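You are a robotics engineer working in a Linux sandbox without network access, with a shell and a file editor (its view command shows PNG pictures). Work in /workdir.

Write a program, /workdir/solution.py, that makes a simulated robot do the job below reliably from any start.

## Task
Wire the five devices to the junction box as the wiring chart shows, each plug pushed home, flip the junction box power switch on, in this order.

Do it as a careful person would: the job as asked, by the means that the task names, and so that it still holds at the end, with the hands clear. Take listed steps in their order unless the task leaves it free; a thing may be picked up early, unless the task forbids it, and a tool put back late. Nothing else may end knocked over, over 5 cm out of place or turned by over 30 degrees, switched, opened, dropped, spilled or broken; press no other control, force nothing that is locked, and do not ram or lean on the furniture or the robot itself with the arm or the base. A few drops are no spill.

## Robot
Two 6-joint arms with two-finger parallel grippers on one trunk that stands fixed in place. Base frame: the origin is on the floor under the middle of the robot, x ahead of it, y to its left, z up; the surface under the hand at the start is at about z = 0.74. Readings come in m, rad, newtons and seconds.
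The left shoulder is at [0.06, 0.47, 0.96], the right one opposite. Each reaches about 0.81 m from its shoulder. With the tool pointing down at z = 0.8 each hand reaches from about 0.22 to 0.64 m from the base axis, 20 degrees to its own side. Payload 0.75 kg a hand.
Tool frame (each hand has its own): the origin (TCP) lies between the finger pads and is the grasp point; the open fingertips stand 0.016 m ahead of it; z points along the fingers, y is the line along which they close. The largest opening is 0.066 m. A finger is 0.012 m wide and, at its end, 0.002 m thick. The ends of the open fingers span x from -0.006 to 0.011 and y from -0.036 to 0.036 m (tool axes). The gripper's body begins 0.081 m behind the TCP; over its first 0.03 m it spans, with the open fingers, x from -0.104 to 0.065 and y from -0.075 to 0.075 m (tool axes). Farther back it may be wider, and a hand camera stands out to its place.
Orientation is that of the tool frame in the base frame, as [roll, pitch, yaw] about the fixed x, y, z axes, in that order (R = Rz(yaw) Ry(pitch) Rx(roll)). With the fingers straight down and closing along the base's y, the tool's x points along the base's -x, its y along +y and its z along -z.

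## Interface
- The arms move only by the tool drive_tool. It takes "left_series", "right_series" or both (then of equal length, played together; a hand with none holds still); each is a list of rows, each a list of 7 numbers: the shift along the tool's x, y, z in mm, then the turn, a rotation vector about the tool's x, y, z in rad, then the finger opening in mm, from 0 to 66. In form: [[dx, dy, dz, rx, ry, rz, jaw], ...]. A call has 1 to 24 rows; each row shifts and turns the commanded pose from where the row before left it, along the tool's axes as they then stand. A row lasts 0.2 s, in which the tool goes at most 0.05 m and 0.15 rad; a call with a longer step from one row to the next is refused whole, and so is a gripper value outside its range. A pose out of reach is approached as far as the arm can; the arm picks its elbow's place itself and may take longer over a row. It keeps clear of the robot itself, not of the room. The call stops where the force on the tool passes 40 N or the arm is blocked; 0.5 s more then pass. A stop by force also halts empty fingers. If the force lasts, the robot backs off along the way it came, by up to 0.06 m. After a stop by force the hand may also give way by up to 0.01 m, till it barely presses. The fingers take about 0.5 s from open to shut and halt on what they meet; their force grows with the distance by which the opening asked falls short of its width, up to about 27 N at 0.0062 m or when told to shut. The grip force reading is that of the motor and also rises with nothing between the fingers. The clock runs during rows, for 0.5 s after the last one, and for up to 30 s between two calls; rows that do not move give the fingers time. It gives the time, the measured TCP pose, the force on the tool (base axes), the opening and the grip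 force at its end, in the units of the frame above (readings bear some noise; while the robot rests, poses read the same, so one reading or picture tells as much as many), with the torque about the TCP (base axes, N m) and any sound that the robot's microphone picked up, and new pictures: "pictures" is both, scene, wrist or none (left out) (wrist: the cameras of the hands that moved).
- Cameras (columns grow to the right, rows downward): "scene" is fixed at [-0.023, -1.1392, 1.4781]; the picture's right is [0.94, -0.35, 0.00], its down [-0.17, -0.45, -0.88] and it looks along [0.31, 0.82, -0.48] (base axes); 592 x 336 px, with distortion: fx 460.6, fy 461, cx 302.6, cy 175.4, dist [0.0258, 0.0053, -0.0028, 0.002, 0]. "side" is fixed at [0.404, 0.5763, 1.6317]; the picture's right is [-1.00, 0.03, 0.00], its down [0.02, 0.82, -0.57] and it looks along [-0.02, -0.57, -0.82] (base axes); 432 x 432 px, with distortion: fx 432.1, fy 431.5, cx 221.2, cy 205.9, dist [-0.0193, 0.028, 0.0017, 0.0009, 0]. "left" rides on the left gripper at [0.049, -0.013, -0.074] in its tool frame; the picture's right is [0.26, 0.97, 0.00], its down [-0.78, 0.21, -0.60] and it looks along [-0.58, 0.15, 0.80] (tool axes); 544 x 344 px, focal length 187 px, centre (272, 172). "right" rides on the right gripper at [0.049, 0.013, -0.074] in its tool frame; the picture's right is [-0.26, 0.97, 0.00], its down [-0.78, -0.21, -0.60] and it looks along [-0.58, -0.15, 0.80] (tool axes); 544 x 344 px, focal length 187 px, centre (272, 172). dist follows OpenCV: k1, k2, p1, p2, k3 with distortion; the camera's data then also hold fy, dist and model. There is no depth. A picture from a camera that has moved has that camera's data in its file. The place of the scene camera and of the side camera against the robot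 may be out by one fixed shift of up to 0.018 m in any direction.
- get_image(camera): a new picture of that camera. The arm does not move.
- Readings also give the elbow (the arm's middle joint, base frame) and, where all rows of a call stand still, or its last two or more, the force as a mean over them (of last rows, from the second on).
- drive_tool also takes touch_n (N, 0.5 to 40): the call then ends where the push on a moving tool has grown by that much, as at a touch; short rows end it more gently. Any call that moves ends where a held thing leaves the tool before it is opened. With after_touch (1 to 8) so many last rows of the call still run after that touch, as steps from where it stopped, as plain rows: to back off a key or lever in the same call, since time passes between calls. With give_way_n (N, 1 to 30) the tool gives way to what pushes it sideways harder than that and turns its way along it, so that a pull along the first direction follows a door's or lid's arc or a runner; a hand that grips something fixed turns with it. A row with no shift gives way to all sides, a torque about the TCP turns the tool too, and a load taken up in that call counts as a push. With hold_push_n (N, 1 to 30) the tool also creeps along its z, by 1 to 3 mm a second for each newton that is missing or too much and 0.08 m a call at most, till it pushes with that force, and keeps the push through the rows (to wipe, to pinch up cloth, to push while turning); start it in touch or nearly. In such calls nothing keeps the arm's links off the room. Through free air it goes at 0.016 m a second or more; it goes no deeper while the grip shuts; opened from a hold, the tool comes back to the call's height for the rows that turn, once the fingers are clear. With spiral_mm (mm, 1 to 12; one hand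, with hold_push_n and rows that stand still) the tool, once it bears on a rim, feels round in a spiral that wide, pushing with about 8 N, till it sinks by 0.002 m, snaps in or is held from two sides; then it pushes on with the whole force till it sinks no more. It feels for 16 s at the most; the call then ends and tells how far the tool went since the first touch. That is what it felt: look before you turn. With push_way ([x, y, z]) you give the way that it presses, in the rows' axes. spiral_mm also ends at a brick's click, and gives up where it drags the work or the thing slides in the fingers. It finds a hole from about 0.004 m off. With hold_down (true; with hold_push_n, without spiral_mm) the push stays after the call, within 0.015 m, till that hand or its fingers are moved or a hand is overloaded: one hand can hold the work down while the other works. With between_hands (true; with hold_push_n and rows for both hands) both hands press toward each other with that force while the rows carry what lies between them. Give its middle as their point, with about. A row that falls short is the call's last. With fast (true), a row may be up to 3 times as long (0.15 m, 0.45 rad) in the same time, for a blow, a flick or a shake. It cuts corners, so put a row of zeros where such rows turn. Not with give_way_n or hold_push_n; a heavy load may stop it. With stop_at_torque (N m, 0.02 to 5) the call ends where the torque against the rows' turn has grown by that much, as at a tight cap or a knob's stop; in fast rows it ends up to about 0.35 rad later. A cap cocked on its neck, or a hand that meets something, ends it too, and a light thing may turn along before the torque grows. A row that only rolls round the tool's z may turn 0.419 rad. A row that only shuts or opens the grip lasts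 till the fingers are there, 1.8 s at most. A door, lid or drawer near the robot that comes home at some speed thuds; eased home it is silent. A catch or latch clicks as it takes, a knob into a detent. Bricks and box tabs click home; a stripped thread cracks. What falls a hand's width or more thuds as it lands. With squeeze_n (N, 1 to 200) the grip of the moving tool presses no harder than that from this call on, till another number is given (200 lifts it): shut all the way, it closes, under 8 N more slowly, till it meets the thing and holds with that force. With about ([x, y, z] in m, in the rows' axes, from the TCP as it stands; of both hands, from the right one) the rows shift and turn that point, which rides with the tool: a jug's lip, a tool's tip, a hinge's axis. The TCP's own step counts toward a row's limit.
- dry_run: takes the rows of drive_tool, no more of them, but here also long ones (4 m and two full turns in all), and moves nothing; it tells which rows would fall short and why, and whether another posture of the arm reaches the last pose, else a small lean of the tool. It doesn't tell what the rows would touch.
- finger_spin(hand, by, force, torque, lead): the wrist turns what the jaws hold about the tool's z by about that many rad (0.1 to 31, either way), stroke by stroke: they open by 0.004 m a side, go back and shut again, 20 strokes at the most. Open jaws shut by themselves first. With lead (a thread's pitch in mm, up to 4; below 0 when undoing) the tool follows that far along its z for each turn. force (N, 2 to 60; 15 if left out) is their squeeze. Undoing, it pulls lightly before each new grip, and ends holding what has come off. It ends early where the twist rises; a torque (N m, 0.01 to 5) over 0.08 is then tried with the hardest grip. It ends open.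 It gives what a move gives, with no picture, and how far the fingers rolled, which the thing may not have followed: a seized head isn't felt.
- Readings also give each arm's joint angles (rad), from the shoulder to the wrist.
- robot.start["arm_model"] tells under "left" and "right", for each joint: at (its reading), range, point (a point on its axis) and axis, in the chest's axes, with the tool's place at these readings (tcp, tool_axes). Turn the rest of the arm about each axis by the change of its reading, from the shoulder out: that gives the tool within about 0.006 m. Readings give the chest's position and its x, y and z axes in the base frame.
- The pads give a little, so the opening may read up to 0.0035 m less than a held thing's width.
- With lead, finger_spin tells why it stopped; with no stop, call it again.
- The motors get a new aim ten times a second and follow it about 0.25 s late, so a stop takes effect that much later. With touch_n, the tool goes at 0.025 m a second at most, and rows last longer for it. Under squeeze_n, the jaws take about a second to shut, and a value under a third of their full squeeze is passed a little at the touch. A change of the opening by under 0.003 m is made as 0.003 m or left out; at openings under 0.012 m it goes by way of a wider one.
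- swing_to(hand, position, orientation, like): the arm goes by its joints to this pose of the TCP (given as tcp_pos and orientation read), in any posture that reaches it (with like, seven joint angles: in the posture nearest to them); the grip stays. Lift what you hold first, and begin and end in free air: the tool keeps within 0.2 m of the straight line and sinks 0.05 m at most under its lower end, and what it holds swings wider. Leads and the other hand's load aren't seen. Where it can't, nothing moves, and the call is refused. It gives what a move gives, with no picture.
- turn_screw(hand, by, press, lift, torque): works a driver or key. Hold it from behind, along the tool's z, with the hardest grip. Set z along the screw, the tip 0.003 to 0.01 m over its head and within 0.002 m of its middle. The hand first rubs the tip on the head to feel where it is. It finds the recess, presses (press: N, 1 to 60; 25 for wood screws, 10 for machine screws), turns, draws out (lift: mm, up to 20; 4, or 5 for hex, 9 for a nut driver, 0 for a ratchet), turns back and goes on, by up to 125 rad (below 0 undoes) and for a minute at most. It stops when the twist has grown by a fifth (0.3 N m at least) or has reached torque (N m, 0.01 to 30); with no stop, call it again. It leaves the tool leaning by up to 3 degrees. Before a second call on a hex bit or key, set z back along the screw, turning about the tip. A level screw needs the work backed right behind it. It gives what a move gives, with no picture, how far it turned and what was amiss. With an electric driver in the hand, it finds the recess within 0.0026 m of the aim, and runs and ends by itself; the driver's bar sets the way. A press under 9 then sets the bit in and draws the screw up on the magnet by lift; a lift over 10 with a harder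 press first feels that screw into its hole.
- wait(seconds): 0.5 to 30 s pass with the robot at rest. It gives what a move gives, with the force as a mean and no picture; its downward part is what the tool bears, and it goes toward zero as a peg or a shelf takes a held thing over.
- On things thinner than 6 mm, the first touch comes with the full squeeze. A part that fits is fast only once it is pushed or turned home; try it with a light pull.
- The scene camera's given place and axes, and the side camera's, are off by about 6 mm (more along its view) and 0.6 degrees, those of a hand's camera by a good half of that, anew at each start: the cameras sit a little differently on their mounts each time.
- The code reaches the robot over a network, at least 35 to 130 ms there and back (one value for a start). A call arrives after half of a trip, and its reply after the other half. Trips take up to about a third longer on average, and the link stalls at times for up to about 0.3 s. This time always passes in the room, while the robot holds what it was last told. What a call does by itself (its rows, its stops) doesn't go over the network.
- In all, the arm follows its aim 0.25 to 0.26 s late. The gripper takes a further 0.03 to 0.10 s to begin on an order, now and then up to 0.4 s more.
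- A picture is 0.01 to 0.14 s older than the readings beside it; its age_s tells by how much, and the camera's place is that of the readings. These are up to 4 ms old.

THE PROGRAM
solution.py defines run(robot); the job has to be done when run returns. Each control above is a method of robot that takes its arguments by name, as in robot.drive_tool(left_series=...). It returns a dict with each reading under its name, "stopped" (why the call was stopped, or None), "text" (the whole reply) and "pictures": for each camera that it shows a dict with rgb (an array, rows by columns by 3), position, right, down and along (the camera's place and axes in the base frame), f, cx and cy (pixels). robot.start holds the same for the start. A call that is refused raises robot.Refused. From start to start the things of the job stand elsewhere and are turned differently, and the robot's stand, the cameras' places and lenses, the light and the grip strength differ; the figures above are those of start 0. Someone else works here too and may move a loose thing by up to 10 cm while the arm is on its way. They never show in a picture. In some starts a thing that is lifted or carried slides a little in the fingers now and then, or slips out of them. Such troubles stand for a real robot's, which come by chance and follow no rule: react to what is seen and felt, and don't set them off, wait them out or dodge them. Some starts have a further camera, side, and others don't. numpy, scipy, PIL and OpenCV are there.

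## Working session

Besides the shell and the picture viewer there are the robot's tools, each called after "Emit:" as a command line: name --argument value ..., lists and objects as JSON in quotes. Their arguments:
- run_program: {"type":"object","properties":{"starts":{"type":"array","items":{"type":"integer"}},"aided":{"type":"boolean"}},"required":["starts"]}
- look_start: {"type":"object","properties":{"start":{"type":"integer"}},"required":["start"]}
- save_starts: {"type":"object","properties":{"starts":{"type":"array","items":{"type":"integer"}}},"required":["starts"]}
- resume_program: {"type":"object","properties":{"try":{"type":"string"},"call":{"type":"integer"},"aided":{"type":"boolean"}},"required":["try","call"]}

Start 0 reads:
t: 0.0
left_tcp_pos: [0.2791, 0.0744, 1.0456]
left_orientation: [3.122, -0.012, 3.138]
left_wrist_force: [-0.1, 0.0, 0.2]
left_torque: [-0.05, 0.03, -0.01]
left_finger_gap: 0.0659
left_grasp_force: 0.0
left_joint angles: [1.063, 0.346, 0.0, 1.147, 0.002, 1.672, 1.061]
left_elbow: [0.1371, 0.3323, 1.2218]
right_tcp_pos: [0.2589, -0.1289, 1.1075]
right_orientation: [-3.124, -0.013, -3.136]
right_wrist_force: [-0.7, 0.3, -0.3]
right_torque: [-0.04, 0.0, 0.0]
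right_finger_gap: 0.0659
right_grasp_force: 0.0
right_joint angles: [1.042, 0.155, 0.0, 1.215, 0.002, 1.794, 1.037]
right_elbow: [0.113, -0.3792, 1.247]
chest position: [-0.0001, -0.0, 0.96]
chest axes: [[1.0, 0.0, 0.0], [0.0, 1.0, 0.0], [0.0, 0.0, 1.0]]
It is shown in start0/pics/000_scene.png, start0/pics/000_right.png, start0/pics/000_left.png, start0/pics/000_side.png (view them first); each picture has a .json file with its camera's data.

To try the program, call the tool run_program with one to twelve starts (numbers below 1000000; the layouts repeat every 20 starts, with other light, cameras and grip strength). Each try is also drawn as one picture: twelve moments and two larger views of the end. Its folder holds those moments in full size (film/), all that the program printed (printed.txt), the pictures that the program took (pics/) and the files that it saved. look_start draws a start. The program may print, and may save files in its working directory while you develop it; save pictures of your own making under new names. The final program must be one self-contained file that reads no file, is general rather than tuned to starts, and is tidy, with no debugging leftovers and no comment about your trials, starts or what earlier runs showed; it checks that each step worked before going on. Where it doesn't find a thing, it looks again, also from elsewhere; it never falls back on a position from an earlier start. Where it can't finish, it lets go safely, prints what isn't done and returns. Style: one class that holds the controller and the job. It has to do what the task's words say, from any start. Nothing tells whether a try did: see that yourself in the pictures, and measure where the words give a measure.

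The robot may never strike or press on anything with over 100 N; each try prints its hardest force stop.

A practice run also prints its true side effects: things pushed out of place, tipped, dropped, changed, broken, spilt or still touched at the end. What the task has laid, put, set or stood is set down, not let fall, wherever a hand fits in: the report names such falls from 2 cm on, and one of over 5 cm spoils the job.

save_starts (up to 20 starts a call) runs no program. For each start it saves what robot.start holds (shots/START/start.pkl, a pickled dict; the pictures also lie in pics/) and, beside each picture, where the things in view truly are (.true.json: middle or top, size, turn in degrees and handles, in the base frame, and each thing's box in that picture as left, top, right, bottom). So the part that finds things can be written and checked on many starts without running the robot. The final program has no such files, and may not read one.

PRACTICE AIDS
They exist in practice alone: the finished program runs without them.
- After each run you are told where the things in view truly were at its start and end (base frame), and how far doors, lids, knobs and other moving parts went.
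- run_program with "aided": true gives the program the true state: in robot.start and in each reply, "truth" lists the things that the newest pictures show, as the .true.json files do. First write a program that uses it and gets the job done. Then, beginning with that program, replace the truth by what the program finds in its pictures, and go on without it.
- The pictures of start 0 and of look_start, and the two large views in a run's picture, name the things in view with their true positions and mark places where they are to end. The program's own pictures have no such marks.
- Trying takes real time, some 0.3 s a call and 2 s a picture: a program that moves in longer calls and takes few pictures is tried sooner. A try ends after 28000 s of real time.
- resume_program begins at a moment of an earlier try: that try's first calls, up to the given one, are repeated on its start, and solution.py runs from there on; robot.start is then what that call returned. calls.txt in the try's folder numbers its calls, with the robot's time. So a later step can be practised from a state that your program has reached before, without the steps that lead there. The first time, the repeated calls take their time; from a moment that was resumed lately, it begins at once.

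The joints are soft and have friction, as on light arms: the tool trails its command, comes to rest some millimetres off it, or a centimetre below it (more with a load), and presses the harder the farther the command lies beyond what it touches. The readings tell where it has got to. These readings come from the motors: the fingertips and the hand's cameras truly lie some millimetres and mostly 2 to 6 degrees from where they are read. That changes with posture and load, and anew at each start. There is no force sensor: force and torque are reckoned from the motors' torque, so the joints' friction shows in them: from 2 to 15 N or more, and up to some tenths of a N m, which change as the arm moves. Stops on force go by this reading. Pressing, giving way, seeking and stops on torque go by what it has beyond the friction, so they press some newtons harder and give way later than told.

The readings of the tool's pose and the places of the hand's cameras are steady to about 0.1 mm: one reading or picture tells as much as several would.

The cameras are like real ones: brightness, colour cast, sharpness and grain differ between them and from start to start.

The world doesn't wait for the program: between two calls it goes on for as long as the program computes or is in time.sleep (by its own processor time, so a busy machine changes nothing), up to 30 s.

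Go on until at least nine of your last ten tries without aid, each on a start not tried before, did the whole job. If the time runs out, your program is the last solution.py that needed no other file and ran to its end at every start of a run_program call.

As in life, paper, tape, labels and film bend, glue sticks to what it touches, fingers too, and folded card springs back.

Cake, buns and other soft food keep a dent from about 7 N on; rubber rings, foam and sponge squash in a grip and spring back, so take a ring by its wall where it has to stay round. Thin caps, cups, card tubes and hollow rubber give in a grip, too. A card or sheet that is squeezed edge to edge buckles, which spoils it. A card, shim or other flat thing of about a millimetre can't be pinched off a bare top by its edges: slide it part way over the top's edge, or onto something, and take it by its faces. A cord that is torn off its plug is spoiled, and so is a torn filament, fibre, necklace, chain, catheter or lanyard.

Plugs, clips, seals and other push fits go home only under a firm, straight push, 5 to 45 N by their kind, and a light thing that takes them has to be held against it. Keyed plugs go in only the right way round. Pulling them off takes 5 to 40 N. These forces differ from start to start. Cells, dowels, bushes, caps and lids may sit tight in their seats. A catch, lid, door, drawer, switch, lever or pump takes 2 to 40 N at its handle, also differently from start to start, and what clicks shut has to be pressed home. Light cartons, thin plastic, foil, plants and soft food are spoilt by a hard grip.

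```bash
cd /workdir; ls -laR . | head -50; for f in start0/pics/*.json; do echo $f; cat $f; echo; done; nproc; free -g; python3 -V; pip list 2>/dev/null
```

```text
.:
total 16
drwxr-xr-x  4 agent agent 4096 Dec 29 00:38 .
drwxr-xr-x 22 root  root  4096 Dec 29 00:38 ..
drwxr-xr-x  2 agent agent 4096 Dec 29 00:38 pics
drwxr-xr-x  3 agent agent 4096 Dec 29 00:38 start0

./pics:
total 8
drwxr-xr-x 2 agent agent 4096 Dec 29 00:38 .
drwxr-xr-x 4 agent agent 4096 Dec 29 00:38 ..

./start0:
total 12
drwxr-xr-x 3 agent agent 4096 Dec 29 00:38 .
drwxr-xr-x 4 agent agent 4096 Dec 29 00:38 ..
drwxr-xr-x 2 agent agent 4096 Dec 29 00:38 pics

./start0/pics:
total 1192
drwxr-xr-x 2 agent agent   4096 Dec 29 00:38 .
drwxr-xr-x 3 agent agent   4096 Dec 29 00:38 ..
-rw-r--r-- 1 agent agent    197 Jan  1  1970 000_left.json
-rw-r--r-- 1 agent agent 260709 Jan  1  1970 000_left.png
-rw-r--r-- 1 agent agent    201 Jan  1  1970 000_right.json
-rw-r--r-- 1 agent agent 295613 Jan  1  1970 000_right.png
-rw-r--r-- 1 agent agent    275 Jan  1  1970 000_scene.json
-rw-r--r-- 1 agent agent 323952 Jan  1  1970 000_scene.png
-rw-r--r-- 1 agent agent    273 Jan  1  1970 000_side.json
-rw-r--r-- 1 agent agent 305645 Jan  1  1970 000_side.png
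start0/pics/000_left.json
{"position": [0.2315, 0.0607, 1.1201], "right": [-0.2524, 0.9674, 0.0216], "down": [0.784, 0.1914, 0.5906], "along": [0.5672, 0.1661, -0.8067], "f": 186.6, "cx": 272.0, "cy": 172.0, "age_s": 0.026}
start0/pics/000_right.json
{"position": [0.2107, -0.1151, 1.1814], "right": [0.2516, 0.9676, -0.0202], "down": [0.7838, -0.1915, 0.5908], "along": [0.5678, -0.1645, -0.8066], "f": 186.6, "cx": 272.0, "cy": 172.0, "age_s": 0.043}
start0/pics/000_scene.json
{"position": [-0.023, -1.1392, 1.4781], "right": [0.9368, -0.3497, 0.0], "down": [-0.1687, -0.4518, -0.876], "along": [0.3064, 0.8207, -0.4823], "f": 460.6, "cx": 302.6, "cy": 175.4, "fy": 461.0, "dist": [0.0258, 0.0053, -0.0028, 0.002, 0], "model": "radial", "age_s": 0.029}
start0/pics/000_side.json
{"position": [0.404, 0.5763, 1.6317], "right": [-0.9996, 0.0273, 0.0], "down": [0.0225, 0.824, -0.5661], "along": [-0.0155, -0.5659, -0.8243], "f": 432.1, "cx": 221.2, "cy": 205.9, "fy": 431.5, "dist": [-0.0193, 0.028, 0.0017, 0.0009, 0], "model": "radial", "age_s": 0.029}
2
               total        used        free      shared  buff/cache   available
Mem:               3           0           3           0           0           3
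Swap:              0           0           0
Python 3.13.15
```

View /workdir/start0/pics/000_scene.png

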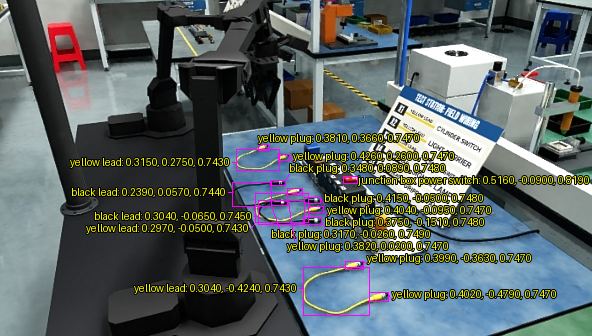

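View /workdir/start0/pics/000_right.png

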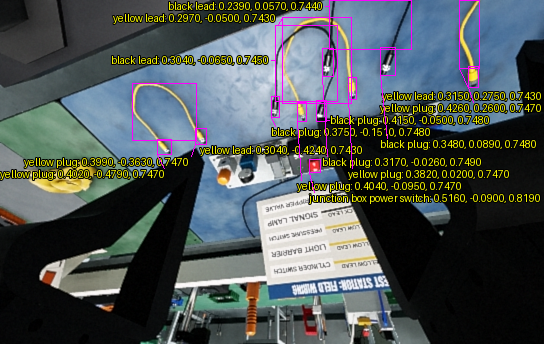

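View /workdir/start0/pics/000_left.png

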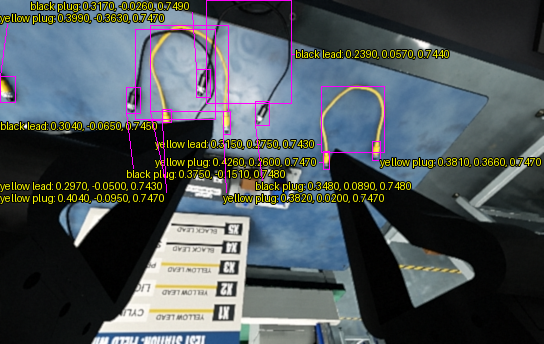

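View /workdir/start0/pics/000_side.png

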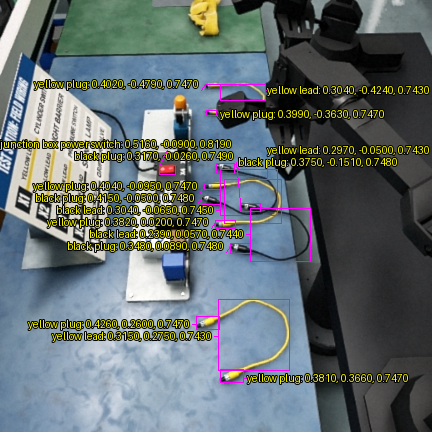

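Emit:
save_starts --starts '[0,1,2,3,4,5,6,7,8,9,10,11,12,13,14,15,16,17,18,19]'

```text
shots/0: start.pkl, pics/000_scene.true.json, pics/000_right.true.json, pics/000_left.true.json, pics/000_side.true.json
shots/1: start.pkl, pics/000_scene.true.json, pics/000_right.true.json, pics/000_left.true.json, pics/000_side.true.json
shots/2: start.pkl, pics/000_scene.true.json, pics/000_right.true.json, pics/000_left.true.json, pics/000_side.true.json
shots/3: start.pkl, pics/000_scene.true.json, pics/000_right.true.json, pics/000_left.true.json, pics/000_side.true.json
shots/4: start.pkl, pics/000_scene.true.json, pics/000_right.true.json, pics/000_left.true.json, pics/000_side.true.json
shots/5: start.pkl, pics/000_scene.true.json, pics/000_right.true.json, pics/000_left.true.json, pics/000_side.true.json
shots/6: start.pkl, pics/000_scene.true.json, pics/000_right.true.json, pics/000_left.true.json, pics/000_side.true.json
shots/7: start.pkl, pics/000_scene.true.json, pics/000_right.true.json, pics/000_left.true.json, pics/000_side.true.json
shots/8: start.pkl, pics/000_scene.true.json, pics/000_right.true.json, pics/000_left.true.json, pics/000_side.true.json
shots/9: start.pkl, pics/000_scene.true.json, pics/000_right.true.json, pics/000_left.true.json, pics/000_side.true.json
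shots/10: start.pkl, pics/000_scene.true.json, pics/000_right.true.json, pics/000_left.true.json, pics/000_side.true.json
shots/11: start.pkl, pics/000_scene.true.json, pics/000_right.true.json, pics/000_left.true.json, pics/000_side.true.json
shots/12: start.pkl, pics/000_scene.true.json, pics/000_right.true.json, pics/000_left.true.json, pics/000_side.true.json
shots/13: start.pkl, pics/000_scene.true.json, pics/000_right.true.json, pics/000_left.true.json, pics/000_side.true.json
shots/14: start.pkl, pics/000_scene.true.json, pics/000_right.true.json, pics/000_left.true.json, pics/000_side.true.json
shots/15: start.pkl, pics/000_scene.true.json, pics/000_right.true.json, pics/000_left.true.json, pics/000_side.true.json
shots/16: start.pkl, pics/000_scene.true.json, pics/000_right.true.json, pics/000_left.true.json, pics/000_side.true.json
shots/17: start.pkl, pics/000_scene.true.json, pics/000_right.true.json, pics/000_left.true.json, pics/000_side.true.json
shots/18: start.pkl, pics/000_scene.true.json, pics/000_right.true.json, pics/000_left.true.json, pics/000_side.true.json
shots/19: start.pkl, pics/000_scene.true.json, pics/000_right.true.json, pics/000_left.true.json, pics/000_side.true.json
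```

```bash
cd /workdir; ls -R shots/0; cat shots/0/pics/000_side.true.json; python3 -c "
import pickle
d=pickle.load(open('shots/0/start.pkl','rb'))
for k,v in d.items():
    if k=='pictures':
        for c,p in v.items(): print(c,{kk:(vv if kk!='rgb' else vv.shape) for kk,vv in p.items()})
    else: print(k,v)
"; python3 -c "
import numpy, scipy, cv2, PIL
print(numpy.__version__, scipy.__version__, cv2.__version__, PIL.__version__)"; python3 -c "import matplotlib"; python3 -c "import torch"; python3 -c "import sklearn"; which gcc g++ cc
```

```text
shots/0:
pics
start.pkl

shots/0/pics:
000_left.json
000_left.png
000_left.true.json
000_right.json
000_right.png
000_right.true.json
000_scene.json
000_scene.png
000_scene.true.json
000_side.json
000_side.png
000_side.true.json
{"time_s": 0.0, "things": [{"name": "yellow lead", "centre": [0.315, 0.275, 0.743], "corners": [[0.406, 0.251, 0.747], [0.361, 0.358, 0.747], [0.265, 0.301, 0.742], [0.314, 0.217, 0.742]], "top_z": 0.747, "box": [218, 299, 289, 370]}, {"name": "yellow plug", "centre": [0.381, 0.366, 0.747], "size": [0.013, 0.013, 0.048], "yaw": -67.0, "tilt": 90, "foot_top_z": [0.74, 0.753], "box": [220, 369, 243, 382]}, {"name": "yellow plug", "centre": [0.426, 0.26, 0.747], "size": [0.013, 0.013, 0.048], "yaw": -67.0, "tilt": 90, "foot_top_z": [0.74, 0.753], "box": [196, 316, 219, 329]}, {"name": "black lead", "centre": [0.304, -0.065, 0.745], "corners": [[0.394, -0.042, 0.748], [0.285, -0.014, 0.743], [0.26, -0.098, 0.746], [0.354, -0.143, 0.748]], "top_z": 0.748, "box": [220, 169, 277, 215]}, {"name": "black plug", "centre": [0.415, -0.05, 0.748], "size": [0.016, 0.016, 0.048], "yaw": -113.0, "tilt": 90, "foot_top_z": [0.74, 0.756], "box": [201, 195, 220, 204]}, {"name": "black plug", "centre": [0.375, -0.151,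 0.748], "size": [0.016, 0.016, 0.048], "yaw": -110.0, "tilt": 90, "foot_top_z": [0.74, 0.756], "box": [216, 163, 234, 173]}, {"name": "yellow lead", "centre": [0.304, -0.424, 0.743], "corners": [[0.38, -0.48, 0.747], [0.377, -0.364, 0.747], [0.267, -0.381, 0.742], [0.286, -0.481, 0.742]], "top_z": 0.747, "box": [220, 84, 265, 100]}, {"name": "yellow plug", "centre": [0.399, -0.363, 0.747], "size": [0.013, 0.013, 0.048], "yaw": -88.0, "tilt": 90, "foot_top_z": [0.74, 0.753], "box": [206, 110, 216, 115]}, {"name": "yellow plug", "centre": [0.402, -0.479, 0.747], "size": [0.013, 0.013, 0.048], "yaw": -88.0, "tilt": 90, "foot_top_z": [0.74, 0.753], "box": [205, 84, 220, 89]}, {"name": "black lead", "centre": [0.239, 0.057, 0.744], "corners": [[0.327, 0.095, 0.748], [0.219, 0.108, 0.742], [0.201, 0.014, 0.743], [0.296, -0.02, 0.749]], "top_z": 0.75, "box": [250, 208, 310, 261]}, {"name": "black plug", "centre": [0.348, 0.089, 0.748], "size": [0.016, 0.016, 0.048], "yaw": -106.0, "tilt": 90, "foot_top_z": [0.74, 0.756], "box": [230, 243, 250, 253]}, {"name": "black plug", "centre": [0.317, -0.026, 0.749], "size": [0.016, 0.016, 0.048], "yaw": -105.0, "tilt": 88, "foot_top_z": [0.74, 0.758], "box": [240, 203, 260, 211]}, {"name": "yellow lead", "centre": [0.297, -0.05, 0.743], "corners": [[0.383, -0.097, 0.747], [0.36, 0.017, 0.747], [0.254, -0.013, 0.742], [0.288, -0.108, 0.742]], "top_z": 0.747, "box": [224, 179, 281, 223]}, {"name": "yellow plug", "centre": [0.382, 0.02, 0.747], "size": [0.013, 0.013, 0.048], "yaw": -83.0, "tilt": 90, "foot_top_z": [0.74, 0.753], "box": [215, 220, 235, 228]}, {"name": "yellow plug", "centre": [0.404, -0.095, 0.747], "size": [0.013, 0.013, 0.048], "yaw": -84.0, "tilt": 90, "foot_top_z": [0.74, 0.753], "box": [204, 183, 224, 189]}, {"name": "junction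 box power switch", "centre": [0.516, -0.09, 0.819], "handles": [[0.506, -0.09, 0.825]], "moves": "turns", "axis": [0.0, -1.0, 0.0], "pivot": [0.516, -0.09, 0.819], "now": -7.0, "shut_open": [-7.0, 7.0], "box": [159, 165, 175, 174]}]}stopped None
text t: 0.0
left_tcp_pos: [0.2791, 0.0744, 1.0456]
left_orientation: [3.122, -0.012, 3.138]
left_wrist_force: [-0.1, 0.0, 0.2]
left_torque: [-0.05, 0.03, -0.01]
left_finger_gap: 0.0659
left_grasp_force: 0.0
left_joint angles: [1.063, 0.346, 0.0, 1.147, 0.002, 1.672, 1.061]
left_elbow: [0.1371, 0.3323, 1.2218]
right_tcp_pos: [0.2589, -0.1289, 1.1075]
right_orientation: [-3.124, -0.013, -3.136]
right_wrist_force: [-0.7, 0.3, -0.3]
right_torque: [-0.04, 0.0, 0.0]
right_finger_gap: 0.0659
right_grasp_force: 0.0
right_joint angles: [1.042, 0.155, 0.0, 1.215, 0.002, 1.794, 1.037]
right_elbow: [0.113, -0.3792, 1.247]
chest position: [-0.0001, -0.0, 0.96]
chest axes: [[1.0, 0.0, 0.0], [0.0, 1.0, 0.0], [0.0, 0.0, 1.0]]
t 0.0
left_tcp_pos [0.2791, 0.0744, 1.0456]
left_orientation [3.122, -0.012, 3.138]
left_wrist_force [-0.1, 0.0, 0.2]
left_torque [-0.05, 0.03, -0.01]
left_finger_gap 0.0659
left_grasp_force 0.0
left_joint angles [1.063, 0.346, 0.0, 1.147, 0.002, 1.672, 1.061]
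left_elbow [0.1371, 0.3323, 1.2218]
right_tcp_pos [0.2589, -0.1289, 1.1075]
right_orientation [-3.124, -0.013, -3.136]
right_wrist_force [-0.7, 0.3, -0.3]
right_torque [-0.04, 0.0, 0.0]
right_finger_gap 0.0659
right_grasp_force 0.0
right_joint angles [1.042, 0.155, 0.0, 1.215, 0.002, 1.794, 1.037]
right_elbow [0.113, -0.3792, 1.247]
chest position [-0.0001, -0.0, 0.96]
chest axes [[1.0, 0.0, 0.0], [0.0, 1.0, 0.0], [0.0, 0.0, 1.0]]
scene {'position': array([-0.023 , -1.1392,  1.4781]), 'right': array([ 0.9368, -0.3497,  0.    ]), 'down': array([-0.1687, -0.4518, -0.876 ]), 'along': array([ 0.3064,  0.8207, -0.4823]), 'f': 460.6, 'cx': 302.6, 'cy': 175.4, 'fy': 461.0, 'dist': array([ 0.0258,  0.0053, -0.0028,  0.002 ,  0.    ]), 'model': 'radial', 'age_s': 0.029, 'rgb': (336, 592, 3)}
right {'position': array([ 0.2107, -0.1151,  1.1814]), 'right': array([ 0.2516,  0.9676, -0.0202]), 'down': array([ 0.7838, -0.1915,  0.5908]), 'along': array([ 0.5678, -0.1645, -0.8066]), 'f': 186.6, 'cx': 272.0, 'cy': 172.0, 'age_s': 0.043, 'rgb': (344, 544, 3)}
left {'position': array([0.2315, 0.0607, 1.1201]), 'right': array([-0.2524,  0.9674,  0.0216]), 'down': array([0.784 , 0.1914, 0.5906]), 'along': array([ 0.5672,  0.1661, -0.8067]), 'f': 186.6, 'cx': 272.0, 'cy': 172.0, 'age_s': 0.026, 'rgb': (344, 544, 3)}
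side {'position': array([0.404 , 0.5763, 1.6317]), 'right': array([-0.9996,  0.0273,  0.    ]), 'down': array([ 0.0225,  0.824 , -0.5661]), 'along': array([-0.0155, -0.5659, -0.8243]), 'f': 432.1, 'cx': 221.2, 'cy': 205.9, 'fy': 431.5, 'dist': array([-0.0193,  0.028 ,  0.0017,  0.0009,  0.    ]), 'model': 'radial', 'age_s': 0.029, 'rgb': (432, 432, 3)}
arm_model {'left': {'at': [1.06378, 0.34627, 0.0, 1.14686, 0.00227, 1.67185, 1.06029], 'range': [[-3.05433, 3.05433], [-1.81514, 1.22173], [0.0, 0.0], [0.03491, 3.10669], [-3.05433, 3.05433], [-1.8326, 2.19911], [-3.05433, 3.05433]], 'point': [[0.06, 0.47, -0.048], [0.06, 0.47, 0.0], [0.06, 0.47, 0.0], [0.1367, 0.332, 0.262], [0.2335, 0.1577, 0.2775], [0.2819, 0.0706, 0.2852], [0.2805, 0.0726, 0.1805]], 'axis': [[0.0, 0.0, -1.0], [0.8742, 0.4856, 0.0], [0.0, 0.0, 0.0], [0.8742, 0.4856, 0.0], [-0.4842, 0.8715, -0.0776], [0.8743, 0.4855, -0.0023], [0.0134, -0.0193, 0.9997]], 'slides': [False, False, False, False, False, False, False], 'tcp': [0.2793, 0.0744, 0.0856], 'tool_axes': [[-0.9999, 0.0027, 0.0126], [0.003, 0.9998, 0.0192], [-0.0126, 0.0193, -0.9997]]}, 'right': {'at': [1.04196, 0.15533, 0.0, 1.21457, 0.00227, 1.79367, 1.03655], 'range': [[-3.05433, 3.05433], [-1.81514, 1.22173], [0.0, 0.0], [0.03491, 3.10669], [-3.05433, 3.05433], [-1.8326, 2.19911], [-3.05433, 3.05433]], 'point': [[0.06, -0.47, -0.0481], [0.06, -0.47, 0.0], [0.06, -0.47, 0.0], [0.1131, -0.3791, 0.2872], [0.212, -0.2099, 0.3271], [0.2614, -0.1253, 0.3471], [0.2601, -0.1272, 0.2423]], 'axis': [[0.0, 0.0, 1.0], [-0.8634, 0.5046, 0.0], [0.0, 0.0, 0.0], [-0.8634, 0.5046, 0.0], [0.4944, 0.846, 0.1996], [-0.8636, 0.5042, 0.0023], [-0.013, -0.0178, -0.9998]], 'slides': [False, False, False, False, False, False, False], 'tcp': [0.2589, -0.1289, 0.1474], 'tool_axes':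 [[-0.9999, -0.005, 0.0123], [-0.0052, 0.9998, -0.0177], [-0.0122, -0.0178, -0.9998]]}}
2.3.5 1.16.1 4.12.0 12.3.0Traceback (most recent call last):
  File "<string>", line 1, in <module>
    import matplotlib
ModuleNotFoundError: No module named 'matplotlib'
Traceback (most recent call last):
  File "<string>", line 1, in <module>
    import torch
ModuleNotFoundError: No module named 'torch'
Traceback (most recent call last):
  File "<string>", line 1, in <module>
    import sklearn
ModuleNotFoundError: No module named 'sklearn'
which: no gcc in (/usr/local/sbin:/usr/local/bin:/usr/sbin:/usr/bin:/sbin:/bin)
which: no g++ in (/usr/local/sbin:/usr/local/bin:/usr/sbin:/usr/bin:/sbin:/bin)
which: no cc in (/usr/local/sbin:/usr/local/bin:/usr/sbin:/usr/bin:/sbin:/bin)
```

```bash
cd /workdir; mkdir -p dev v; cat > dev/util.py <<'EOF'
import pickle, json, numpy as np, cv2
from PIL import Image
def load(s):
    return pickle.load(open(f'/workdir/shots/{s}/start.pkl','rb'))
def save(name, img, scale=1):
    if scale!=1: img=cv2.resize(img,None,fx=scale,fy=scale,interpolation=cv2.INTER_CUBIC)
    Image.fromarray(img).save('/workdir/v/'+name+'.png')
def tile(imgs, cols):
    h=max(i.shape[0] for i in imgs); w=max(i.shape[1] for i in imgs)
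    rows=(len(imgs)+cols-1)//cols
    out=np.zeros((rows*h,cols*w,3),np.uint8)
    for k,i in enumerate(imgs):
        if i.ndim==2: i=np.dstack([i]*3)
        out[(k//cols)*h:(k//cols)*h+i.shape[0],(k%cols)*w:(k%cols)*w+i.shape[1]]=i
    return out
EOF
cd dev; python3 -c "
from util import *
d=load(0)
ims=[cv2.resize(d[c]['rgb'],None,fx=1.7,fy=1.7,interpolation=cv2.INTER_CUBIC) for c in ['scene','side','left','right']]
save('a',tile(ims,2))
save('b',tile([load(s)['side']['rgb'] for s in range(12)],4))
save('c',tile([load(s)['scene']['rgb'] for s in range(12)],3))
"
```

```text
Traceback (most recent call last):
  File "<string>", line 4, in <module>
    ims=[cv2.resize(d[c]['rgb'],None,fx=1.7,fy=1.7,interpolation=cv2.INTER_CUBIC) for c in ['scene','side','left','right']]
                    ~^^^
KeyError: 'scene'
```

View /workdir/v/a.png

```text
The path /workdir/v/a.png does not exist. Please provide a valid path.
```

View /workdir/v/b.png

```text
The path /workdir/v/b.png does not exist. Please provide a valid path.
```

```bash
cd /workdir/dev; python3 -c "
from util import *
d=load(0)['pictures']
ims=[cv2.resize(d[c]['rgb'],None,fx=1.7,fy=1.7,interpolation=cv2.INTER_CUBIC) for c in ['scene','side','left','right']]
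save('a',tile(ims,2))
save('b',tile([load(s)['pictures']['side']['rgb'] for s in range(12)],4))
save('c',tile([load(s)['pictures']['scene']['rgb'] for s in range(12)],3))
"
```

```text
(no output)
```

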